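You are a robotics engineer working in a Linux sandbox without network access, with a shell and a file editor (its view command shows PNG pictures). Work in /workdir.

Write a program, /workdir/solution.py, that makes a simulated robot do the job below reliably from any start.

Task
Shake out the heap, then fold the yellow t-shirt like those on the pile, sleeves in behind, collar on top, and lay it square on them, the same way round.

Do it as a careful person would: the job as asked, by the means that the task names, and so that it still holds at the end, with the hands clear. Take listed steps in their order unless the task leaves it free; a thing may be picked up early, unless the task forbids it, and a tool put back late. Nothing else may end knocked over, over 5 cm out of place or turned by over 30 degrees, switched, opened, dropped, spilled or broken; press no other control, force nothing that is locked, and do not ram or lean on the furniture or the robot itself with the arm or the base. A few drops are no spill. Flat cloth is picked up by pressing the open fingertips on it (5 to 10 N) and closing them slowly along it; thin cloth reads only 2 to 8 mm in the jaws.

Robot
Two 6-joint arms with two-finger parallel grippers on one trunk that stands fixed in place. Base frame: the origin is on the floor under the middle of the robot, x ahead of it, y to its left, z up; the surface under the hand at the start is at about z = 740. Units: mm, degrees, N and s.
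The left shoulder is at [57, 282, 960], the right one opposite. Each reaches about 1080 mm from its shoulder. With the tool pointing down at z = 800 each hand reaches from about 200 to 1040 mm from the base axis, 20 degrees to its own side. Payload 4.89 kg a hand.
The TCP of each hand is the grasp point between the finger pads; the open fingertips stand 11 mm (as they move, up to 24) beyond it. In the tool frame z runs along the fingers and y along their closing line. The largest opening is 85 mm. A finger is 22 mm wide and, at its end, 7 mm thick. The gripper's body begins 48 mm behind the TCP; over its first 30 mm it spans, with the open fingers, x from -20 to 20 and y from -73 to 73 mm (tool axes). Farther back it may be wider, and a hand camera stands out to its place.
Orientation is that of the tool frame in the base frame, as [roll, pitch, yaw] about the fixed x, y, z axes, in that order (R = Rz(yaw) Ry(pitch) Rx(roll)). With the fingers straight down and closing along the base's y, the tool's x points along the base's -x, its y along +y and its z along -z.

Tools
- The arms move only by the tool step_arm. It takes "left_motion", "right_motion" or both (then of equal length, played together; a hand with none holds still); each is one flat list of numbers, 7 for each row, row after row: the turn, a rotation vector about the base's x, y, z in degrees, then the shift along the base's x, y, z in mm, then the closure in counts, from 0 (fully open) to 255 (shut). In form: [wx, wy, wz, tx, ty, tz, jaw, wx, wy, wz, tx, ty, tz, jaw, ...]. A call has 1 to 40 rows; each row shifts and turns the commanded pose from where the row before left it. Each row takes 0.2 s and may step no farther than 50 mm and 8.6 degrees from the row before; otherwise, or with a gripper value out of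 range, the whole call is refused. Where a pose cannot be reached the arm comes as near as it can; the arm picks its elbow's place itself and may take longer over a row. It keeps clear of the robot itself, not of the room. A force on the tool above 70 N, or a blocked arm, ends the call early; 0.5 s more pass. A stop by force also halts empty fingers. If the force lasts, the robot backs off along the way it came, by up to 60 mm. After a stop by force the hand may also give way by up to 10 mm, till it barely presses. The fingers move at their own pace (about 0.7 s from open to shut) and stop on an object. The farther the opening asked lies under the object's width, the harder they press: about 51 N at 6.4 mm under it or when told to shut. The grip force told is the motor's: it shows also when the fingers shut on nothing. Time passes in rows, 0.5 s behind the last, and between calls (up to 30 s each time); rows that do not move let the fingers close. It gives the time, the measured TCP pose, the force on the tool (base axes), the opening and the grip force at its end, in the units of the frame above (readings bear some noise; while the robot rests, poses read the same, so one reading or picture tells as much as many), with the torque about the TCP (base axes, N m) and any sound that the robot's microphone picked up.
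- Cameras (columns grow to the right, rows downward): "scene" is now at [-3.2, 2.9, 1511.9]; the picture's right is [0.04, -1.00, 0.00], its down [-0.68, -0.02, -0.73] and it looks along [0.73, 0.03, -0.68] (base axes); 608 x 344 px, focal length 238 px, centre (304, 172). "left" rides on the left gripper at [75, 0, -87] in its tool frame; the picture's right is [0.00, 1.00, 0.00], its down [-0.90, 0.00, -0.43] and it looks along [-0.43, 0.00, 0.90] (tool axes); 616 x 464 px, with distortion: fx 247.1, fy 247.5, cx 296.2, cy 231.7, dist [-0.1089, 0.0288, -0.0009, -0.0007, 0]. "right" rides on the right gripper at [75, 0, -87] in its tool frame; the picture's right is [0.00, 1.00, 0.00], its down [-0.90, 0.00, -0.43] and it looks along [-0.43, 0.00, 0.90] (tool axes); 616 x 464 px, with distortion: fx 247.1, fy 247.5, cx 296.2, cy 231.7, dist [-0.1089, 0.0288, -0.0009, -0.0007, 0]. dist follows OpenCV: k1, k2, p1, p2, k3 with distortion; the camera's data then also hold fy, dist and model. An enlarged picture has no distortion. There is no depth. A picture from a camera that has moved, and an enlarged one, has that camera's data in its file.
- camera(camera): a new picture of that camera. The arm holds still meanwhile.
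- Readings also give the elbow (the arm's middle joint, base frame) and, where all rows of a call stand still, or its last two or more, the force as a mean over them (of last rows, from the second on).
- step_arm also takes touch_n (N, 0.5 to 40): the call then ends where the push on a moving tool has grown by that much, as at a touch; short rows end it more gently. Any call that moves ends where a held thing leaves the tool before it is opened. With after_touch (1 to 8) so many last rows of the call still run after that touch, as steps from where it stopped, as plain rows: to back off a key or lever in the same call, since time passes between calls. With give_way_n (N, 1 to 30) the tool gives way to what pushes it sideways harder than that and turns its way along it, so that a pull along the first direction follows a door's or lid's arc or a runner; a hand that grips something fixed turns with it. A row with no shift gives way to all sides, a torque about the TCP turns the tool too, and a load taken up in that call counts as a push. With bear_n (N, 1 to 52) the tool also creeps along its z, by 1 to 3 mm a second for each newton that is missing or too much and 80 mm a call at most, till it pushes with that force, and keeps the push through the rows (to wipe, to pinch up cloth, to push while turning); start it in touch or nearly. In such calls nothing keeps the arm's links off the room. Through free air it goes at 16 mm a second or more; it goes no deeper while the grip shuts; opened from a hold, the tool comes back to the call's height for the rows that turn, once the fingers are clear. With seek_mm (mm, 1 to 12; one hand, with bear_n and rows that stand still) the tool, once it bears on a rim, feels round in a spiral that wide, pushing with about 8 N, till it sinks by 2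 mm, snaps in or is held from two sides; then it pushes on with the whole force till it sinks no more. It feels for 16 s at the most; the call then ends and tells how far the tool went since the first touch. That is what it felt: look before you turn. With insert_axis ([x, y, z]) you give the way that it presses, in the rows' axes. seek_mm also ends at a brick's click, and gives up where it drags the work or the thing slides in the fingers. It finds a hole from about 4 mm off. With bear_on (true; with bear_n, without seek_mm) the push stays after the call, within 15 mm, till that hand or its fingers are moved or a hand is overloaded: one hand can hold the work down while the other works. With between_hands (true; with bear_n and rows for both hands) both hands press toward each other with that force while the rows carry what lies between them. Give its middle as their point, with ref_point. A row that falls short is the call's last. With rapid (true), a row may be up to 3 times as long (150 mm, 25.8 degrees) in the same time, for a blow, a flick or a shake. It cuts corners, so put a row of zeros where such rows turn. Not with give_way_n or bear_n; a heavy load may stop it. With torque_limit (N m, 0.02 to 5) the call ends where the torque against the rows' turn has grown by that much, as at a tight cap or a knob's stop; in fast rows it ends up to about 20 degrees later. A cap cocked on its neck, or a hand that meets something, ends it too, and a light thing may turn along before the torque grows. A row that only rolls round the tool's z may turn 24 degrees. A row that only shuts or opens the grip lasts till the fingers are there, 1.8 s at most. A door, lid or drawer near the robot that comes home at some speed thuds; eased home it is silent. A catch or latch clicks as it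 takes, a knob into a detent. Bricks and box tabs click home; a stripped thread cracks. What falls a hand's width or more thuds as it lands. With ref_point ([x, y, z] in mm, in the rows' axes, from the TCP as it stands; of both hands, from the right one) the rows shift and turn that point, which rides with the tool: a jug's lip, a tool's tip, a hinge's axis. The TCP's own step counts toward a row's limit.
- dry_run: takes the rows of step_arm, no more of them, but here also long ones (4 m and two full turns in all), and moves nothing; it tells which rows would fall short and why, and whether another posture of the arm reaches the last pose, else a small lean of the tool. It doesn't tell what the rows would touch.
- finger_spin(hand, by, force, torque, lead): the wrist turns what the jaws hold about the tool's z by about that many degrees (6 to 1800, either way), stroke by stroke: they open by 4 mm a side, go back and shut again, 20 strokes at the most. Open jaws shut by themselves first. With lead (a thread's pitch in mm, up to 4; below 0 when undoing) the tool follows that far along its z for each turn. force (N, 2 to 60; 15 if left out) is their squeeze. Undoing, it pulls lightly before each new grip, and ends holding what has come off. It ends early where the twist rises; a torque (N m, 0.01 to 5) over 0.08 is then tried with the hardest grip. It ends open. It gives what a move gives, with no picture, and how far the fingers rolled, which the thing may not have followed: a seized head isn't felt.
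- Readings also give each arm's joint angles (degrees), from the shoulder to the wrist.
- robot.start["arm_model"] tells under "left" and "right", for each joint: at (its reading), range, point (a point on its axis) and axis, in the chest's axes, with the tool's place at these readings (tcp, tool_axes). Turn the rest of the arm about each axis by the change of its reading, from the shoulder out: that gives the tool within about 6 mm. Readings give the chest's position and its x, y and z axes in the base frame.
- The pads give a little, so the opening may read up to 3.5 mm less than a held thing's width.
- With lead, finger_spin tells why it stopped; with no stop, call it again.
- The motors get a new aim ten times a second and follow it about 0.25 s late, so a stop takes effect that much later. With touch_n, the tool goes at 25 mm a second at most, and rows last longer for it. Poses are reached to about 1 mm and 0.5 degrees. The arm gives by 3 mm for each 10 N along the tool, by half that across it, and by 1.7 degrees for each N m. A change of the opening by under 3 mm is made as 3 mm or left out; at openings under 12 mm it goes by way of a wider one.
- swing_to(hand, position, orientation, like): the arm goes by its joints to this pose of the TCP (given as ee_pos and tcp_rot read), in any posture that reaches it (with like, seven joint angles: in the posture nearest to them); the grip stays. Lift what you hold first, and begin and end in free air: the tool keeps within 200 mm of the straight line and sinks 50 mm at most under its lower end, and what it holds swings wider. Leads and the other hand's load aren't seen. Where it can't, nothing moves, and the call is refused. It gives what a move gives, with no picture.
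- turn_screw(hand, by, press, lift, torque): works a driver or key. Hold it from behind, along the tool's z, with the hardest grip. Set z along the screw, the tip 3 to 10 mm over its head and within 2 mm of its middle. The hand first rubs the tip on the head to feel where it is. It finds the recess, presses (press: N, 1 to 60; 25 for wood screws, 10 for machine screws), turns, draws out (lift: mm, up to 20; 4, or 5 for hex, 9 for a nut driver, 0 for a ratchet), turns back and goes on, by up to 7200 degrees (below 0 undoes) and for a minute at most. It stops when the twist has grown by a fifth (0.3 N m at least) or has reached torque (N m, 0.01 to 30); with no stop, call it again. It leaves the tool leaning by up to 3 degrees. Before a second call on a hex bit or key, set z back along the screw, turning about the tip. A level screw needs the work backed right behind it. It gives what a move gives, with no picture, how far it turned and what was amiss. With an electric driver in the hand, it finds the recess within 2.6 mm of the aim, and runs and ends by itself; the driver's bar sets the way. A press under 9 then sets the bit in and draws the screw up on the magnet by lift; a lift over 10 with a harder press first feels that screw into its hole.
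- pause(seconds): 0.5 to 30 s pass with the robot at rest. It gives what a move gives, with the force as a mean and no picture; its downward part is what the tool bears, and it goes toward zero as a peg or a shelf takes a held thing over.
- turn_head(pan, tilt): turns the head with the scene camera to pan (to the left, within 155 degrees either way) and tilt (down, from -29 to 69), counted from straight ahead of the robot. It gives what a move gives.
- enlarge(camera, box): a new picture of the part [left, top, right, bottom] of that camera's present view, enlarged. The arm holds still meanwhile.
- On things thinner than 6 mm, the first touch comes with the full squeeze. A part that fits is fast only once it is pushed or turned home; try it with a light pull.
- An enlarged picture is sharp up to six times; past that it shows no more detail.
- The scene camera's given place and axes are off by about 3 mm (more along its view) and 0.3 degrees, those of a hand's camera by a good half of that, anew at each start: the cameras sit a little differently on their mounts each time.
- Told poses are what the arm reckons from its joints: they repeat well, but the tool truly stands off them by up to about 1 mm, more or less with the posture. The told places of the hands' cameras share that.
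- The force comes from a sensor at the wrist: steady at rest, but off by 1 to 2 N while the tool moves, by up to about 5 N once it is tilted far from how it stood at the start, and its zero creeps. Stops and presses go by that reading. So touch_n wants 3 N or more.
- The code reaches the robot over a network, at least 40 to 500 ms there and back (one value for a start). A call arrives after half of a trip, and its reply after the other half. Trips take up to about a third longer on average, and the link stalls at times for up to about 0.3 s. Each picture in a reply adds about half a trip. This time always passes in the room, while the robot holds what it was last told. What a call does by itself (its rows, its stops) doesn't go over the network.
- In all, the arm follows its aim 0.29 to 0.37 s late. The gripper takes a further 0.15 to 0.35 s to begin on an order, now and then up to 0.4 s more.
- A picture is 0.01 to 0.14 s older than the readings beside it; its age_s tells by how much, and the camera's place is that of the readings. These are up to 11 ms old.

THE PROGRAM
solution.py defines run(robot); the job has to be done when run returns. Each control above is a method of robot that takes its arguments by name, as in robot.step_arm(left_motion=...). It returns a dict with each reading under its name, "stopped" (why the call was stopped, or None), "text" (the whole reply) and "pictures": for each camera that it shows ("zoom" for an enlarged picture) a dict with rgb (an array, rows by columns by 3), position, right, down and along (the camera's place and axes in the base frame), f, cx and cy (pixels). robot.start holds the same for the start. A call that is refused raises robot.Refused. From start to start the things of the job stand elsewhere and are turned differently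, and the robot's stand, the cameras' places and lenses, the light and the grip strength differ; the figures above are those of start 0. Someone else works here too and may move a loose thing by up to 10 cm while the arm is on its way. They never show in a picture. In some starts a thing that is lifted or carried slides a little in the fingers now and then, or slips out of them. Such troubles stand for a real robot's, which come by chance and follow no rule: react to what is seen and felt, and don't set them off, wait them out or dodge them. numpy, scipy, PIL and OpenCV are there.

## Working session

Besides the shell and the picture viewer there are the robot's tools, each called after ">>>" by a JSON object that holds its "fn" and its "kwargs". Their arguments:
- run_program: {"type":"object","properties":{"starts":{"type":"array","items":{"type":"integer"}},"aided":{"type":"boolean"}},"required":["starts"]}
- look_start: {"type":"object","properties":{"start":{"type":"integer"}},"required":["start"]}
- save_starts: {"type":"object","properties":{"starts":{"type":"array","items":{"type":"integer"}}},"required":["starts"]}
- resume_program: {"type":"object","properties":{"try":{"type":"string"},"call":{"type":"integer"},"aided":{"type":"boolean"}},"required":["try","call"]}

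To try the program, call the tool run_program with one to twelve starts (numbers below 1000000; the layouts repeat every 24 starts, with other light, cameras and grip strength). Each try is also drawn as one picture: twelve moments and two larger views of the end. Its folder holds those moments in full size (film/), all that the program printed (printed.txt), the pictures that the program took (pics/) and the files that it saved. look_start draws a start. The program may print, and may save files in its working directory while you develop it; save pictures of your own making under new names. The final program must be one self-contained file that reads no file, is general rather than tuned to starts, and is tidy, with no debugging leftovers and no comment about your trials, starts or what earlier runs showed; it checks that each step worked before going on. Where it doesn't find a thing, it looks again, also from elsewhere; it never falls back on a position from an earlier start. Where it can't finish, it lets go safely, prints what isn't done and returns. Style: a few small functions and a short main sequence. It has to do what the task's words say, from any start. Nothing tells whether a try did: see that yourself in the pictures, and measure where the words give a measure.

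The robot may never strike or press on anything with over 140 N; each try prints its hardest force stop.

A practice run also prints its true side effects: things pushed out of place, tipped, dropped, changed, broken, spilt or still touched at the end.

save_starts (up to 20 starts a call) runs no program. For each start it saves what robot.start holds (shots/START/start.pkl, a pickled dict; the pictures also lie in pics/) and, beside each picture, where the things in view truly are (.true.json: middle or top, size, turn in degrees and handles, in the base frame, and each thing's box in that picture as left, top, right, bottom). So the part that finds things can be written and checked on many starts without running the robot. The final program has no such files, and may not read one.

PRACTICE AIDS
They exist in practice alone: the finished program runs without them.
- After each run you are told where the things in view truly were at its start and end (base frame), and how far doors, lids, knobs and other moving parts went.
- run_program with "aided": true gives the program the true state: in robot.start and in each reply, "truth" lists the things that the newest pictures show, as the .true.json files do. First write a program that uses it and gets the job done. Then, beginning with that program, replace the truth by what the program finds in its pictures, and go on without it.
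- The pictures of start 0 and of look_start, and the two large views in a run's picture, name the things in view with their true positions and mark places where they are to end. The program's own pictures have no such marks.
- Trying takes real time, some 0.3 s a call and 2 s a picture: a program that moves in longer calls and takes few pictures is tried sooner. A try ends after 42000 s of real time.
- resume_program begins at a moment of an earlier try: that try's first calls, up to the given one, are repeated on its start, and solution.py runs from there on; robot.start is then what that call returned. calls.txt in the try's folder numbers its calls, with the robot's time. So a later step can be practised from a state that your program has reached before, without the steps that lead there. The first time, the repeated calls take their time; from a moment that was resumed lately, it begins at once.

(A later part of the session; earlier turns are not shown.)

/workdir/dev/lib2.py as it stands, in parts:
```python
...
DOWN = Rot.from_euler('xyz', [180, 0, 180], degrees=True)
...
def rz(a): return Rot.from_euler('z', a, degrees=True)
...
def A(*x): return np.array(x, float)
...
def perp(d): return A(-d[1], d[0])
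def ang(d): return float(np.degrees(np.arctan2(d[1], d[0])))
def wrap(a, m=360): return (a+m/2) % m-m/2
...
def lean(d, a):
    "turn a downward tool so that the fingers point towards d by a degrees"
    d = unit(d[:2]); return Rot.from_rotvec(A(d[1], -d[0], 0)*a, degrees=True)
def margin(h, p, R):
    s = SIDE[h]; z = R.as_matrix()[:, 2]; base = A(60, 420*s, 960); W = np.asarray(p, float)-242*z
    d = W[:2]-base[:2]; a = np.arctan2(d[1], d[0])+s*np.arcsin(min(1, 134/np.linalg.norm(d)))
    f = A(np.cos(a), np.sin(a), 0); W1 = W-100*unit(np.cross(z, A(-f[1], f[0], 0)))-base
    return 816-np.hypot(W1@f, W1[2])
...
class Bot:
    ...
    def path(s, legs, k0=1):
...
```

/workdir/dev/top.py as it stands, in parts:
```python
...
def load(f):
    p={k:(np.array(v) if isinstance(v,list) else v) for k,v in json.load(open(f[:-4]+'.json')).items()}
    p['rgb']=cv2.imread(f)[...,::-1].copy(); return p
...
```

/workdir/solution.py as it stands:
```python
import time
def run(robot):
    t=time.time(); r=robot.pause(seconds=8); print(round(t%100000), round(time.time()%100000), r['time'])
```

```bash
cd /workdir; cat dev/e3.py; cat dev/mock.py; cat dev/t3.py; cat dev/top.py; cat dev/sheet.py
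```

```text
V = {12: dict(first=(26, 15), mode='direct', put='near', bear=True,  fg=(36, 30), tilt=40, rows=2),
     13: dict(first=(32, 20), mode='direct', put='top',  bear=False, fg=(28, 22), tilt=40, rows=1),
     15: dict(first=(50, 43), mode='hang', put='near', bear=False, fg=(36, 30), tilt=0, rows=2),
     16: dict(first=(50, 43), mode='hang', put='top',  bear=True,  fg=(28, 22), tilt=20, rows=1),
     7:  dict(first=(50, 43), mode='drag', put='', bear=True,  fg=(36, 26), tilt=40, rows=2),
     11: dict(first=(40, 33), mode='hang', put='far', bear=False, fg=(36, 36), tilt=40, rows=2)}
TZ = 740.
PARK = {'left': (A(450, 500, 1000), DOWN), 'right': (A(450, -480, 1000), DOWN)}

def pinch(b, v, spots, gap, deep, thick=2, yaw={}):
    "spots: hand -> (edge point, inward direction)"
    G = {}
    for h, (e, u) in spots.items():
        p = e[:2]+u*(deep-gap/2); R = closing(u, yaw.get(h, 0))
        G[h] = p, R, u
    z = TZ+tip(gap)+thick
    b.go('over', {h: ([*p, z+70], R, counts(gap)) for h, (p, R, u) in G.items()}, {h: () for h in G}, rapid=True)
    b.go('down', {h: ([*p, z+10],) for h, (p, R, u) in G.items()}, {h: ([*p, z-1.5],) for h, (p, R, u) in G.items()})
    n = v['rows']
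    legs = [{h: ([*(p+u*gap/2*k/n), z-1.5+1.5*k/n], None, counts(gap*(1-k/n))) for h, (p, R, u) in G.items()} for k in range(1, n+1)]
    if v['bear']:
        legs = [{h: ([*l[h][0][:2], z-1.5], None, l[h][2]) for h in l} for l in legs]
        b.go('close', *legs, bear_n=7)
    else: b.go('close', *legs)
    return {h: b.rot(h).inv().apply([*u, 0]) for h, (p, R, u) in G.items()}

def corner(b, pts, k):
    c = b.oc[k][:2]; near = pts[np.linalg.norm(pts-c, axis=1) < 45]
    if len(near) < 20: return c, unit(b.c[:2]-c)
    u = unit(near.mean(0)-c); near = pts[np.linalg.norm(pts-c, axis=1) < 20]
    if len(near): c = c+u*max(-15, ((near-c)@u).min())
    return c, u

def park(b, hands, gap=30, up=80):
    b.go('open', {h: (None, None, counts(gap)) for h in hands})
    b.go('away', {h: (b.pos(h)-b.rot(h).apply([0, 0, 35]),) for h in hands}, {h: (b.pos(h)-b.rot(h).apply([0, 0, 35])+[0, 0, up],) for h in hands}, {h: PARK[h] for h in hands}, rapid=True)

def table(b, tag, c=(560, 130), r=(260, 330)): return cloth_points(b.zoom(cube([*c, 740], [*r, 0]), tag))

def hang_and_lay(b, v, h, k, y0):
    s = SIDE[h]; top = A(480, y0, 1340); yaw = rz(ang(b.rot(h).apply([-1, 0, 0])))
    b.go('lift', {h: (b.pos(h)+[0, 0, 90],)}, {h: (top, reach(h, top, yaw*DOWN))})
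    b.zoom(cube([480, y0, 1060], [80, 160, 300]), 'hang')
    b.zoom(cube([480, y0, 900], [80, 120, 140]), 'hang2')
    other = b.oc[k]; hem = b.oc[:2][np.argmin(b.oc[:2, 2])]
    want = dict(near=180, far=0, top=-90*s)[v['put']]
    turn = wrap(want-ang(other-hem)); y1 = ang(yaw.apply([1, 0, 0]))+turn
    y1 = wrap(y1)
    y1 = np.clip(y1, -130, 130)
    y_0 = ang(yaw.apply([1, 0, 0])); log('turn', turn, 'yaw', y_0, y1)
    low = min(b.oc[:, 2].min(), b.neck[2])-15; log('hang length', 1340-24-low)
    z0 = 1340-(low-TZ)+10
    b.go('turn', *[{h: (top, reach(h, top, rz(y_0+(y1-y_0)*f)*DOWN))} for f in (.5, 1)])
    b.zoom(cube([480, y0, 900], [80, 120, 140]), 'turned')
    mid = A(480, y0+s*20, min(z0, 1340)); end = A(450, y0+s*400, mid[2]-330)
    b.go('lay', {h: (mid, reach(h, mid, rz(y1)*DOWN))}, {h: (end, rz(y1)*DOWN)})
    return b.rot(h).inv().apply([0, -s, 0])

def fold_path(b, v, moves, tilt, k=0.75, zend=14):
    "moves: hand -> end point (xy); arcs over"
    n = max(8, int(max(np.linalg.norm(e-b.pos(h)[:2]) for h, e in moves.items())*1.4/45)+1); P = {}
    for h, e in moves.items():
        p0 = b.pos(h)[:2]; R0 = b.rot(h); r = np.linalg.norm(e-p0)/2; P[h] = []
        for i in range(1, n+1):
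            f = i/n; w = (1-np.cos(np.pi*f))/2*0.5+f*0.5
            t = A(*(p0+(e-p0)*w), TZ+2+k*r*2*np.sqrt(max(0, w*(1-w)))+zend*min(1, 3*f))
            R = lean(p0-e, tilt*f)*R0
            P[h].append((t-R.apply([0, 0, 24]), R, 255))
    # split long rows
    Q = {h: [] for h in P}
    for i in range(n):
        prev = {h: (P[h][i-1] if i else (b.pos(h), b.rot(h), 255)) for h in P}
        m = int(max(np.linalg.norm(P[h][i][0]-prev[h][0]) for h in P)//49)+1
        for h in P: Q[h] += [(prev[h][0]+(P[h][i][0]-prev[h][0])*j/m, P[h][i][1], 255) for j in range(1, m+1)]
    b.play(Q, 'fold')

def run(robot):
    b = Bot(robot); k = which(robot); v = V[k]; log(k, v)
    for c in robot.start['pictures']: pass
    b.tell(robot.start)
    b.go('cal', dict(left=([400, 300, 850], DOWN, counts(40)), right=([400, -250, 850], DOWN, counts(40))), dict(left=([400, 300, 768],), right=([400, -250, 768],), step=45), rapid=True)
    b.go('bear', dict(left=(), right=(), n=4), bear_n=7)
    b.go('park', dict(left=([400, 300, 850],), right=([400, -250, 850],)), PARK, rapid=True)
    if k in (12, 13):
        def dry(tag, l, r):
            rows = {h+'_motion': [*(R*b.rot(h).inv()).as_rotvec(degrees=True).tolist(), *(np.array(p)-b.pos(h)).tolist(), 100] for h, (p, R) in (('left', l), ('right', r))}
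            try: log('DRY', tag, robot.dry_run(**rows)['text'])
            except Exception as e: log('DRY', tag, repr(e))
        if k == 12:
            dry('a', ([730, 250, 765], DOWN), ([330, 360, 765], DOWN))
            dry('b', ([330, 40, 765], DOWN), ([730, 140, 765], DOWN))
            dry('c', ([330, -160, 765], DOWN), ([730, -50, 765], DOWN))
            dry('d', ([330, 100, 765], DOWN), ([730, 100, 765], DOWN))
        else:
            for d in (50, 65, 80):
                dry('half %d' % d, ([330, 100+d, 765], rz(-90)*DOWN), ([330, 100-d, 765], rz(90)*DOWN))
            dry('half lean', ([330, 160, 765], lean([0, -1], 15)*rz(-90)*DOWN), ([330, 40, 765], lean([0, 1], 15)*rz(90)*DOWN))
    pts = cloth_points(b.zoom(cube(b.c, [140, 140, 30]), 'heap'))
    D = b.oc[3][:2]; u = unit(b.c[:2]-D)
    U = {}
    if v['mode'] == 'direct':
        e = D+rz(ang(u)+62).apply([-12, 0, 0])[:2]; u = rz(ang(u)+62-50).apply([1, 0, 0])[:2]
        U.update(pinch(b, v, {'left': (e, u)}, *v['first']))
        U['left'] = hang_and_lay(b, v, 'left', 2, 60)
        U.update(pinch(b, v, {'right': corner(b, table(b, 'laid'), 2)}, 40, 32))
    else:
        pinch(b, v, {'left': (D, u)}, *v['first'], thick=7)
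        p = b.pos('left')
        b.go('drag', dict(left=(p+[0, 0, 40],)), dict(left=([*(p[:2]-u*120), 820],)), dict(left=([500, 400, 800],)))
        park(b, ['left'], gap=45)
        U.update(pinch(b, v, {'right': corner(b, table(b, 'dragged'), 2)}, 40, 32))
        if v['mode'] == 'drag':
            p = b.pos('right')
            b.go('drag', dict(right=(p+[0, -60, 100],)), dict(right=([430, -380, 900],)))
            U['right'] = b.rot('right').inv().apply([0, 1, 0])
        else:
            U['right'] = hang_and_lay(b, v, 'right', 3, 130)
        U.update(pinch(b, v, {'left': corner(b, table(b, 'laid', c=(500, 50)), 3)}, 40, 32))
    line = unit((b.pos('left')-b.pos('right'))[:2]); mass = np.sign((b.c[:2]-b.pos('right')[:2])@-perp(line)); log('mass side', mass)
    R = {}
    for h in HANDS:
        y = ang(b.rot(h).apply([-1, 0, 0])); u = b.rot(h).apply(U[h])
        R[h] = closing([1, 0], y+wrap(ang([mass, 0])-ang(u))*0.9); y2 = ang(R[h].apply([-1, 0, 0])); log(h, 'yaw', y, y2)
    Y = 80
    def both(x, half, z): return {h: ([x, Y+SIDE[h]*half, z], reach(h, [x, Y+SIDE[h]*half, z], R[h])) for h in HANDS}
    b.go('rise', {h: (b.pos(h)+[0, 0, 60],) for h in HANDS}, both(600, 190, 1220))
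    b.zoom(cube([600, Y, 1000], [40, 300, 250]), 'both')
    b.go('stretch', dict(both(600, 300, 1220), step=10), touch_n=3)
    half = np.linalg.norm(b.pos('left')-b.pos('right'))/2; log('half', half); half -= 8
    b.go('shake', *[dict(both(x, half, z), step=149) for x, z in ((600, 1220), (700, 1270), (600, 1200), (700, 1270), (600, 1200), (600, 1200), (650, 1220))], rapid=True)
    b.zoom(cube([650, Y, 1000], [40, 300, 250]), 'shaken')
    low = b.oc[:2, 2].min(); z0 = 1220-(low-TZ)+15; log('z0', z0)
    b.go('lay', both(810, half, z0+20), both(770, half, z0-20), both(390, half, 800), both(335, half, 778))
    park(b, HANDS)
    pts = table(b, 'flat', c=(530, Y), r=(280, 300))
    if b.tee['lies_open'] < 0.8: print('not open', b.tee['lies_open']); return
    hm = b.oc[:2, :2].mean(0); a = unit(perp(b.oc[0, :2]-b.oc[1, :2])); a *= np.sign(a@(hm-b.neck[:2])); l = perp(a); l *= np.sign(l[1])
    o = (hm+b.neck[:2])/2; w = 90
    for s, far, near in ((1, 'left', 'right'), (-1, 'right', 'left')):
        hem = max(b.oc[:2, :2], key=lambda p: s*p@l); sl = max(b.oc[2:, :2], key=lambda p: s*p@l)
        def edge(p):
            band = pts[np.abs((pts-p)@a) < 8]; band = band[np.abs((band-p)@l) < 50]
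            return p+s*l*(s*(band-p)@l).max() if len(band) else p
        spots = {far: (edge(hem-a*22), -s*l), near: (edge(sl+a*20), -s*l)}
        pinch(b, v, spots, *v['fg'])
        fold_path(b, v, {h: b.pos(h)[:2]-s*l*(2*(s*(b.pos(h)[:2]-o)@l-w)-4) for h in HANDS}, v['tilt'], zend=14 if s > 0 else 18)
        park(b, HANDS, gap=22)
        pts = table(b, 'side', c=(530, Y), r=(280, 300))
    t = (pts-o)@a; q = (pts-o)@l; mid = (np.percentile(q, 2)+np.percentile(q, 98))/2
    spots = {h: (o+l*(mid+SIDE[h]*68)+a*t[np.abs(q-mid-SIDE[h]*68) < 8].min(), a) for h in HANDS}
    pinch(b, v, spots, 45, 36, thick=6, yaw=dict(left=-90, right=90))
    fold_path(b, v, {h: b.pos(h)[:2]+a*(t.max()-36-(b.pos(h)[:2]-o)@a) for h in HANDS}, v['tilt']*0.75, k=0.6, zend=26)
    park(b, HANDS, gap=30)
    pts = table(b, 'half', c=(630, Y), r=(180, 200))
    t = (pts-o)@a; q = (pts-o)@l; mid = (np.percentile(q, 2)+np.percentile(q, 98))/2; Lp = t.max()-t.min(); log('packet', Lp, np.ptp(q))
    pinch(b, v, {'right': (o+l*mid+a*t.min(), a)}, 65, 42, thick=12, yaw=dict(right=90))
    if not hasattr(b, 'pile'): b.zoom(cube([750, -250, 760], [250, 200, 0]))
    pc = np.array(b.pile['centre'])[:2]; pa = rz(b.pile['yaw']+90).apply([1, 0, 0])[:2]
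    R0 = b.rot('right'); R1 = lean(pa, 45)*rz(ang(pa)-ang(a))*R0; p = b.pos('right'); Lh = Lp-42
    def at(xy, z, R): return dict(right=(A(*xy, z)-R.apply([0, 0, 24]), R))
    b.go('lift', at(p[:2]+a*Lh*0.3, TZ+Lh*0.7, R0), at(p[:2]+a*Lh*0.8, TZ+Lh+70, lean(a, 20)*R0), at(pc+pa*105, 782+Lh+30, R1))
    b.zoom(cube([*pc, 880], [130, 160, 130]), 'carried')
    b.go('lay', at(pc+pa*112, 782+Lh-5, R1), at(pc+pa*(114-Lh*0.55), 782+Lh*0.55, R1), at(pc+pa*(114-Lh), 782+24, R1), *[{}])
    park(b, ['right'], gap=40)
    b.zoom(cube([*pc, 790], [160, 160, 30]), 'end')
"""Kinematic stand-in: checks row limits and reach, replays canned pictures/truth."""
import sys, pickle, numpy as np
sys.path.insert(0,'/workdir/dev')
from kin import ik
from scipy.spatial.transform import Rotation as Rot
class Refused(Exception): pass
class Mock:
    Refused = Refused
    def __init__(s, start):
        s.start = pickle.load(open(f'/workdir/shots/{start}/start.pkl','rb')); s.t=0; s.calls=0
        s.P={h:(np.array(s.start[h+'_ee_pos']),Rot.from_euler('xyz',s.start[h+'_tcp_rot'],degrees=True)) for h in('left','right')}
        s.gap={'left':85,'right':85}; s.verbose=True; s.j6={'left':0,'right':0}
    def reply(s, stopped=None):
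        r=dict(s.start); r.update(time=round(s.t,1),stopped=stopped,pictures={},text='head pan, tilt')
        for h,(p,R) in s.P.items():
            r[h+'_ee_pos']=p.round(1).tolist(); r[h+'_tcp_rot']=R.as_euler('xyz',degrees=True).tolist(); r[h+'_finger_gap']=max(3.,s.gap[h])
        return r
    def step_arm(s,left_motion=None,right_motion=None,**kw):
        s.calls+=1; M={h:np.array(m).reshape(-1,7) for h,m in(('left',left_motion),('right',right_motion)) if m is not None}
        n={len(m) for m in M.values()}; assert len(n)==1, n; n=n.pop(); assert 1<=n<=40
        k=3 if kw.get('rapid') else 1; worst={}; stopped=None
        for i in range(n):
            for h,m in M.items():
                r=m[i]
                if np.linalg.norm(r[:3])>8.6*k or np.linalg.norm(r[3:6])>50*k or not 0<=r[6]<=255: raise Refused(f'row {i} {h} {r}')
                p,R=s.P[h]; s.P[h]=p,R=p+r[3:6],Rot.from_rotvec(r[:3],degrees=True)*R; s.gap[h]=85*(1-r[6]/255)
                mg,j,_=ik(h,p,R)
                if mg<0 or abs(j['j6'])>172 or abs(j['j6']-s.j6[h])>100 or j['j5']>168 or j['j5']<12 or j['el']>150: worst[h]=(i,p.round(),round(mg),{a:round(b) for a,b in (j or {}).items()})
                if j: s.j6[h]=j['j6']
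            s.t+=0.2; s.moved()
            if kw.get('touch_n') and s.touched(i,n): stopped='touch'; break
        s.t+=0.8
        if worst and s.verbose: print('  REACH call',s.calls,worst)
        return s.reply(stopped)
    def moved(s): pass
    def touched(s,i,n): return i>=n//2
    def dry_run(s,**k): return {'text':'dry'}
import sys, os, json; sys.path[:0]=['/workdir','/workdir/dev']
os.chdir('/tmp')
from mock import *
import solution as S, numpy as np
for st in S.V:
    class M(Mock):
        def enlarge(s,camera,box):
            assert box[2]>box[0] and box[3]>box[1], box
            return dict(pictures={'zoom':s.start['pictures']['scene']},truth=s.start['truth'])
    m=M(st); T=json.load(open(f'/workdir/shots/{st}/pics/000_scene.true.json'))['things']; m.start['truth']=T
    rect=lambda x0,x1,y0,y1: np.mgrid[x0:x1:2.,y0:y1:2.].reshape(2,-1).T
    tell=S.Bot.tell; P=[None]
    def fake(b,rep,tag=''):
        tell(b,rep,tag); P[0]=rect(300,740,-40,260)
        if tag.startswith('hang') or tag=='turned': b.oc=np.array([[500,100,1000],[520,80,800],[450,100,850],[450,100,850.]])
        if tag=='dragged': b.oc[2]=[640,100,742]; P[0]=rect(400,640,100,300)
        if tag=='laid': b.oc[2:]=[420,80,742]; P[0]=rect(420,600,80,300) if st in (12,13) else rect(420,600,-200,80); b.c=np.array([520,0,742.])
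        if tag=='shaken': b.oc[:2,2]=800
        if tag in('flat','side'):
            b.oc=np.array([[730,260,742],[730,-40,742],[330,350,742],[330,-130,742.]]); b.neck=np.array([300,110,742.]); b.tee['lies_open']=1
        if tag=='side': P[0]=rect(300,740,20,200)
        if tag=='half': P[0]=rect(515,740,20,200)
    S.Bot.tell=fake; S.cloth_points=lambda pic: P[0]
    S.run(m); print(st,'t',m.t,m.calls); S.Bot.tell=tell
import numpy as np, cv2, json, pickle
def project(pic, P):
    d = np.asarray(P, float) - pic['position']
    z = d @ pic['along']; x=(d @ pic['right'])/z; y=(d @ pic['down'])/z
    if 'dist' in pic:
        k1,k2,p1,p2,_=pic['dist']; r2=x*x+y*y; g=1+k1*r2+k2*r2*r2
        x,y=x*g+2*p1*x*y+p2*(r2+2*x*x), y*g+p1*(r2+2*y*y)+2*p2*x*y
    uv=np.stack([pic['cx'] + pic['f']*x, pic['cy'] + pic.get('fy', pic['f'])*y], -1)
    uv[z<=1]=-1e4
    return uv
def load(f):
    p={k:(np.array(v) if isinstance(v,list) else v) for k,v in json.load(open(f[:-4]+'.json')).items()}
    p['rgb']=cv2.imread(f)[...,::-1].copy(); return p
def topview(pic, x0,x1,y0,y1,mm=1,z=741):
    X,Y=np.meshgrid(np.arange(x1,x0,-mm),np.arange(y1,y0,-mm),indexing='ij')
    uv=project(pic,np.dstack([X,Y,np.full_like(X,z)]).astype(float)).astype(np.float32)
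    return cv2.remap(pic['rgb'],uv[...,0],uv[...,1],cv2.INTER_CUBIC)
import sys, glob, cv2, numpy as np, os
# usage: sheet.py out cols width files...
out, cols, W = sys.argv[1], int(sys.argv[2]), int(sys.argv[3])
ims=[]
for f in sys.argv[4:]:
    im=cv2.imread(f); h,w=im.shape[:2]
    ims.append((f,im))
H=int(W*max(min(im.shape[0]/im.shape[1],1.0) for f,im in ims))
T=[]
for f,im in ims:
    s=min(W/im.shape[1],H/im.shape[0]); im=cv2.resize(im,None,fx=s,fy=s,interpolation=cv2.INTER_AREA if s<1 else cv2.INTER_CUBIC)
    t=np.zeros((H,W,3),np.uint8); t[:im.shape[0],:im.shape[1]]=im[:H,:W]
    p=f.split('/'); lab=(p[1].split('_start')[-1] if len(p)>2 else '')+' '+os.path.basename(f)[:-4]
    cv2.putText(t,lab,(3,14),0,0.5,(0,0,0),3); cv2.putText(t,lab,(3,14),0,0.5,(255,255,255),1); T.append(t)
while len(T)%cols: T.append(np.zeros((H,W,3),np.uint8))
cv2.imwrite(out,np.vstack([np.hstack(T[i:i+cols]) for i in range(0,len(T),cols)]))
```

```bash
cd /workdir; cat solution.py | tail -30; ls runs/006_start7 runs/006_start7/pics runs/007_start7 runs/008_start12; cat runs/006_start7/log.txt; cat runs/006_start7/calls.txt | cut -c1-150
```

```text
import time
def run(robot):
    t=time.time(); r=robot.pause(seconds=8); print(round(t%100000), round(time.time()%100000), r['time'])
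runs/006_start7:
calls.txt
film
film.png
log.txt
pics
printed.txt
solution.py

runs/006_start7/pics:
000_left.json
000_left.png
000_right.json
000_right.png
000_scene.json
000_scene.png
004_zoom.json
004_zoom.png
014_zoom.json
014_zoom.png
020_zoom.json
020_zoom.png
027_zoom.json
027_zoom.png
031_zoom.json
031_zoom.png
036_zoom.json
036_zoom.png

runs/007_start7:
calls.txt
film
film.png
printed.txt
solution.py

runs/008_start12:
calls.txt
film
film.png
printed.txt
solution.py
7 {'first': (50, 43), 'mode': 'drag', 'put': '', 'bear': True, 'fg': (36, 26), 'tilt': 40, 'rows': 2}
  TRUTH  ABCD [[760, -24, 743], [807, 17, 742], [850, -43, 741], [736, 113, 742]] N [841, 55, 742] c [804, 10, 762] open 0.22 top 805.0 
cal[5] t=1.7 w=4 | l [400, 300, 768] d[-1.1, 0.4, 0.5] F[-0.3, 0.4, -0.1] gap 40.3 gf 0.1 | r [400, -250, 768] d[-0.8, 0.1, 0.5] F[-0.2, 0.5, 0.2] gap 40.3 gf 0.1
bear[4] t=3.3 w=8 | l [400, 300, 768] d[-0.3, 0.5, -5.6] F[-1.7, 0.0, 9.2] gap 40.3 gf 0.5 | r [400, -250, 768] d[-0.1, 0.1, -5.9] F[-1.5, -0.5, 7.1] gap 40.3 gf 0.2
park[4] t=4.8 w=12 | l [450, 500, 1000] d[-0.5, -0.7, -3.8] F[0.0, -0.3, 0.1] gap 40.3 gf 0.0 | r [450, -480, 1000] d[0.0, -0.2, -3.0] F[-0.4, -0.2, -0.6] gap 40.3 gf 0.0
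  TRUTH heap ABCD [[760, -24, 743], [807, 17, 742], [850, -43, 741], [736, 113, 742]] N [841, 55, 742] c [804, 10, 762] open 0.22 top 805.0 
over[6] t=7.3 w=19 | l [746, 98, 838] d[0.3, -0.7, -3.5] F[0.2, 0.3, 0.0] gap 50.3 gf 0.0
down[3] t=8.6 w=42 | l [746, 98, 766] d[1.8, -1.8, 3.3] F[1.1, -1.9, 12.7] gap 51.1 gf 4.1
close[2] t=11.3 w=165 | l [760, 77, 766] d[0.8, 0.5, 6.3] F[-2.2, 3.0, 13.5] gap 11.8 gf 5.1
drag[11] t=14.4 w=258 | l [500, 400, 800] d[-1.3, -0.1, -6.6] F[0.7, -0.3, -0.1] gap 3.7 gf 10.1
open[1] t=16.0 w=296 | l [500, 400, 800] d[-1.0, -0.4, -6.7] F[0.6, -0.2, -0.1] gap 45.1 gf 0.1
away[4] t=17.8 w=308 | l [450, 500, 1000] d[-1.5, -0.9, -7.1] F[0.5, 0.5, -0.4] gap 45.1 gf 0.1
  TRUTH dragged ABCD [[551, 242, 741], [607, 285, 741], [671, 149, 744], [483, 417, 746]] N [638, 323, 744] c [567, 305, 756] open 0.31 top 790.0 
over[7] t=20.4 w=318 | r [670, 152, 834] d[-0.2, -0.8, -2.6] F[0.0, -0.3, -0.4] gap 40.3 gf 0.1
down[3] t=21.8 w=332 | r [670, 152, 763] d[0.1, 0.3, 1.1] F[-1.4, -0.4, 6.7] gap 40.7 gf 0.7
close[2] t=22.9 w=361 | r [664, 171, 763] d[1.4, -0.4, 2.9] F[0.0, -2.7, 10.0] gap 2.2 gf 45.5
drag[15] t=26.9 w=468 | r [430, -380, 900] d[-2.0, 0.6, -5.6] F[0.0, 0.4, -0.7] gap 2.2 gf 45.7
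  TRUTH laid ABCD [[413, -64, 742], [464, -127, 741], [430, -379, 877], [600, -66, 747]] N [500, -210, 748] c [483, -173, 767] open 0.36 top 884.0 
over[7] t=29.4 w=536 | l [600, -66, 834] d[-0.7, -1.2, -7.1] F[0.3, 0.4, -0.5] gap 40.3 gf 0.0
down[3] t=30.7 w=576 | l [600, -66, 763] d[-1.5, -2.2, 3.6] F[-5.1, 1.3, 22.9] gap 42.2 gf 6.0
close[2] t=31.9 w=616 | l [582, -75, 763] d[1.2, -0.8, 6.4] F[4.2, 1.1, 13.6] gap 1.5 gf 45.8
mass side -1.0
left yaw -64.90000000000002 -89.99999999999999
right yaw 18.199999999999992 89.99999999999999
rise[13] t=36.1 w=750 | l [600, 270, 1220] d[-1.9, -0.8, -6.8] F[-0.1, -0.2, -0.9] gap 1.5 gf 45.8 | r [600, -110, 1220] d[-1.1, -0.7, -5.9] F[0.1, 0.4, -0.9] gap 2.2 gf 45.5
  TRUTH both ABCD [[604, 220, 833], [597, -76, 848], [599, -109, 1197], [598, 273, 1189]] N [673, 80, 1055] c [594, 74, 1038] open 0.25 top 1204.0 
stretch[11] t=39.8 w=845 | l [600, 380, 1220] d[-1.2, -53.9, -6.9] F[0.1, -2.4, -0.5] gap 1.5 gf 45.5 | r [600, -220, 1220] d[-0.5, 51.8, -5.3] F[0.3, 2.2, -0.7] gap 2.2 gf 46.3
    ["stopped in row 7 (left hand): the force on the tool changed by as much as was asked; the commanded pose now lies on the row's line, as far along as the tool got"]
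half 247.15154258066042
shake[7] t=43.0 w=928 | l [650, 319, 1220] d[-2.1, 0.3, 1.7] F[-0.4, -1.5, 0.1] gap 1.5 gf 46.0 | r [650, -159, 1220] d[-1.4, -0.6, 0.7] F[-0.3, 1.5, 0.3] gap 2.2 gf 45.8
  TRUTH shaken ABCD [[701, 218, 882], [708, -66, 890], [651, -158, 1202], [650, 324, 1195]] N [695, 77, 1118] c [659, 74, 1088] open 0.22 top 1208.0 
z0 1093.0
lay[18] t=48.5 w=1057 | l [335, 319, 778] d[0.2, 1.3, 0.3] F[0.9, -1.0, -0.2] gap 1.5 gf 45.5 | r [335, -159, 778] d[-0.5, -0.5, 0.2] F[0.7, 1.1, -0.1] gap 2.2 gf 45.6
open[1] t=50.0 w=1093 | l [335, 319, 778] d[0.2, 2.3, 0.4] F[0.1, -0.3, -0.5] gap 29.6 gf 0.1 | r [335, -159, 778] d[-0.5, -0.5, 0.2] F[0.1, -0.1, 0.0] gap 30.3 gf 0.1
away[7] t=53.0 w=1114 | l [450, 500, 1000] d[-1.1, 2.6, -0.5] F[-0.2, -0.1, -0.2] gap 29.6 gf 0.0 | r [450, -480, 1000] d[-0.4, -0.4, -0.2] F[0.1, 0.5, -0.4] gap 30.3 gf 0.0
  TRUTH flat ABCD [[642, 234, 742], [616, -82, 752], [336, -142, 761], [343, 331, 753]] N [422, 92, 746] c [428, 89, 745] open 0.74 top 768.0 
1 1.7 s step_arm
2 3.3 s step_arm
3 4.8 s step_arm
4 5.0 s enlarge
5 7.3 s step_arm
6 8.6 s step_arm
7 11.3 s step_arm
8 14.4 s step_arm
9 16.0 s step_arm
10 17.8 s step_arm
11 18.0 s enlarge
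12 20.4 s step_arm
13 21.8 s step_arm
14 22.9 s step_arm
15 26.9 s step_arm
16 27.1 s enlarge
17 29.4 s step_arm
18 30.7 s step_arm
19 31.9 s step_arm
20 36.1 s step_arm
21 36.2 s enlarge
22 39.8 s step_arm
23 43.0 s step_arm
24 43.2 s enlarge
25 48.5 s step_arm
26 50.0 s step_arm
27 53.0 s step_arm
28 53.2 s enlarge
```

```bash
cd /workdir; python dev/sheet.py dev/s.png 4 400 $(ls runs/006_start7/pics/*zoom.png) $(ls runs/006_start12/pics/*zoom.png)
```

```text
(no output)
```

View /workdir/dev/s.png

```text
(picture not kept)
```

View /workdir/start0/pics/000_scene.png

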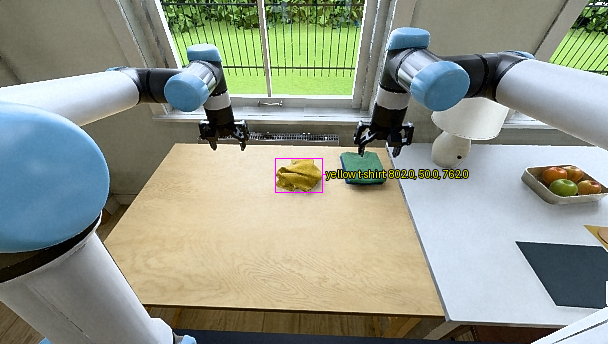

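```bash
cd /workdir; ls runs/004_start0/pics runs/005_start5/pics runs/002_start1/pics | head -120; cat runs/004_start0/pics/000_left.json
```

```text
runs/002_start1/pics:
000_left.json
000_left.png
000_right.json
000_right.png
000_scene.json
000_scene.png

runs/004_start0/pics:
000_left.json
000_left.png
000_right.json
000_right.png
000_scene.json
000_scene.png
002_zoom.json
002_zoom.png
005_zoom.json
005_zoom.png
012_scene.json
012_scene.png

runs/005_start5/pics:
000_left.json
000_left.png
000_right.json
000_right.png
000_scene.json
000_scene.png
002_zoom.json
002_zoom.png
005_left.json
005_left.png
011_left.json
011_left.png
013_zoom.json
013_zoom.png
016_zoom.json
016_zoom.png
018_zoom.json
018_zoom.png
{"position": [540.7, 272.1, 1130.2], "right": [0.0012, 1.0, 0.0008], "down": [0.9028, -0.0014, 0.4301], "along": [0.4301, 0.0002, -0.9028], "f": 247.1, "cx": 296.2, "cy": 231.7, "fy": 247.5, "dist": [-0.1089, 0.0288, -0.0009, -0.0007, 0], "model": "radial", "age_s": 0.046}
```

```bash
cd /workdir; python dev/sheet.py dev/s.png 3 616 runs/004_start0/pics/002_zoom.png runs/004_start0/pics/005_zoom.png runs/005_start5/pics/002_zoom.png runs/005_start5/pics/005_left.png runs/005_start5/pics/011_left.png runs/004_start0/pics/000_left.png; cat runs/004_start0/pics/005_zoom.json
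```

```text
{"position": [720.7, 64.6, 1093.6], "right": [0.0033, 1.0, -0.0015], "down": [0.9996, -0.0032, 0.0273], "along": [0.0273, -0.0017, -0.9996], "f": 546.3, "cx": 298.3, "cy": 234.5, "age_s": 0.04}
```

View /workdir/dev/s.png

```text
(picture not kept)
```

```bash
cd /workdir; cat > /tmp/r.py <<'E'
import sys,json,os; os.chdir('/tmp'); sys.path.insert(0,'/workdir/dev')
from lib2 import *
def need(h,p,R=DOWN):
    for a in range(0,90,3):
        if margin(h,p,lean(np.asarray(p[:2])-A(60,420*SIDE[h]),a)*R)>10: return a
    return 99
for s in range(24):
    T=json.load(open(f'/workdir/shots/{s}/pics/000_scene.true.json'))['things']
    y=[t for t in T if 'yellow' in t['name']][0]; g=[t for t in T if 'green' in t['name']]
    c=A(*y['centre'][:2]); D=A(*y['own_corners'][3][:2]); rot=wrap(ang(D-c)-ang(A(732-802,158-50)))
    S=c+rz(rot).apply([98,-60,0])[:2]
    o=f"{s:2d} heap {c.round()} rot {rot:5.0f} D {D.round()} leanL {need('left',[*D,765]):2d} S {S.round()} leanR {need('right',[*S,765]):2d}"
    if g:
        g=g[0]; pc=A(*g['centre'][:2]); pa=rz(g['yaw']+90).apply([1,0,0])[:2]
        o+=f" pile {pc.round()} yaw {g['yaw']+90:4.0f} L near {need('left',[*(pc-pa*95+perp(pa)*70),810])} far {need('left',[*(pc+pa*110+perp(pa)*70),1000])} R far {need('right',[*(pc+pa*110),1030])} rel {(pc-c).round()}"
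    print(o)
print(json.dumps(T)[:1500])
E
python /tmp/r.py
```

```text
 0 heap [802.  50.] rot    -5 D [744. 158.] leanL  0 S [895. -18.] leanR  3
 1 heap [787. -67.] rot    12 D [700.  20.] leanL  0 S [ 895. -105.] leanR  0 pile [ 741. -353.] yaw    0 L near 3 far 51 R far 0 rel [ -46. -286.]
 2 heap [693. -56.] rot   -35 D [698.  67.] leanL  0 S [ 738. -162.] leanR  0 pile [ 692. -318.] yaw   -2 L near 0 far 33 R far 0 rel [  -1. -262.]
 3 heap [ 688. -204.] rot   -27 D [676. -82.] leanL  0 S [ 748. -302.] leanR  0 pile [ 712. -466.] yaw    1 L near 21 far 99 R far 0 rel [  24. -262.]
 4 heap [ 757. -215.] rot   -14 D [718. -99.] leanL  0 S [ 837. -297.] leanR  0 pile [ 748. -430.] yaw    1 L near 18 far 99 R far 0 rel [  -9. -215.]
 5 heap [718.  58.] rot    -9 D [668. 170.] leanL  0 S [806. -16.] leanR  0 pile [ 859. -230.] yaw   12 L near 3 far 48 R far 18 rel [ 141. -288.]
 6 heap [685. -69.] rot   -21 D [660.  51.] leanL  0 S [ 755. -160.] leanR  0 pile [ 751. -330.] yaw   16 L near 3 far 36 R far 0 rel [  66. -261.]
 7 heap [804.  10.] rot     0 D [736. 113.] leanL  0 S [903. -49.] leanR  3 pile [ 682. -211.] yaw   -3 L near 0 far 15 R far 0 rel [-122. -221.]
 8 heap [688.  54.] rot   -29 D [680. 177.] leanL  0 S [744. -46.] leanR  0 pile [ 724. -216.] yaw  -11 L near 0 far 27 R far 0 rel [  36. -270.]
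 9 heap [755.  65.] rot     3 D [683. 164.] leanL  0 S [856.  10.] leanR  0 pile [ 724. -229.] yaw   16 L near 0 far 15 R far 0 rel [ -31. -294.]
10 heap [ 710. -353.] rot   -28 D [ 700. -230.] leanL  0 S [ 768. -452.] leanR  0 pile [ 598. -563.] yaw   -2 L near 27 far 99 R far 0 rel [-112. -210.]
11 heap [786.   3.] rot    11 D [700.  92.] leanL  0 S [894. -37.] leanR  3 pile [ 736. -230.] yaw  -13 L near 0 far 33 R far 0 rel [ -50. -233.]
12 heap [803.  56.] rot    12 D [716. 144.] leanL  0 S [911.  17.] leanR 12 pile [ 652. -235.] yaw   -6 L near 0 far 15 R far 0 rel [-151. -291.]
13 heap [786.   4.] rot     6 D [708.  99.] leanL  0 S [890. -45.] leanR  0 pile [ 655. -227.] yaw  -10 L near 0 far 15 R far 0 rel [-131. -231.]
14 heap [733.  42.] rot     1 D [664. 144.] leanL  0 S [832. -16.] leanR  0 pile [ 810. -240.] yaw    3 L near 0 far 42 R far 6 rel [  77. -282.]
15 heap [770.  60.] rot   -23 D [748. 181.] leanL  0 S [837. -33.] leanR  0 pile [ 820. -242.] yaw  -10 L near 0 far 60 R far 6 rel [  50. -302.]
16 heap [768.  14.] rot     3 D [695. 113.] leanL  0 S [869. -40.] leanR  0 pile [ 869. -237.] yaw   -1 L near 6 far 99 R far 18 rel [ 101. -251.]
17 heap [757.  24.] rot   -21 D [732. 144.] leanL  0 S [827. -67.] leanR  0 pile [ 742. -287.] yaw   -2 L near 0 far 39 R far 0 rel [ -15. -311.]
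18 heap [833.  68.] rot     5 D [758. 165.] leanL  0 S [936.  16.] leanR 18 pile [ 875. -228.] yaw   -5 L near 3 far 99 R far 21 rel [  42. -296.]
19 heap [ 685. -109.] rot    -1 D [619.  -4.] leanL  0 S [ 782. -170.] leanR  0 pile [ 653. -347.] yaw   -5 L near 0 far 33 R far 0 rel [ -32. -238.]
20 heap [781. -62.] rot   -36 D [788.  61.] leanL  0 S [ 825. -168.] leanR  0 pile [ 913. -329.] yaw    6 L near 30 far 99 R far 27 rel [ 132. -267.]
21 heap [ 750. -110.] rot   -19 D [721.   9.] leanL  0 S [ 823. -199.] leanR  0
22 heap [795.  25.] rot    -4 D [735. 133.] leanL  0 S [889. -42.] leanR  0 pile [ 924. -242.] yaw  -10 L near 15 far 99 R far 30 rel [ 129. -267.]
23 heap [806. -55.] rot     1 D [737.  47.] leanL  0 S [ 905. -113.] leanR  0 pile [ 855. -270.] yaw  -13 L near 6 far 99 R far 12 rel [  49. -215.]
[{"name": "yellow t-shirt", "centre": [806.0, -55.0, 762.0], "corners": [[702.0, -97.0, 755.0], [831.0, -146.0, 756.0], [902.0, 0.0, 750.0], [725.0, 46.0, 745.0]], "top_z": 805.0, "own_corners": [[762.0, -89.0, 743.0], [809.0, -48.0, 742.0], [852.0, -107.0, 741.0], [737.0, 47.0, 742.0]], "lies_open": 0.22, "neck": [843.0, -10.0, 742.0], "box": [283, 152, 332, 189]}, {"name": "folded green t-shirt", "centre": [855.0, -270.0, 771.0], "size": [189.0, 229.0, 21.0], "yaw": -103.0, "tilt": 0, "foot_top_z": [761.0, 782.0], "box": [335, 143, 375, 177]}, {"name": "folded blue t-shirt", "centre": [864.0, -271.0, 750.0], "size": [189.0, 229.0, 21.0], "yaw": -105.0, "tilt": 0, "foot_top_z": [738.0, 762.0], "box": [332, 146, 371, 180]}]
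```

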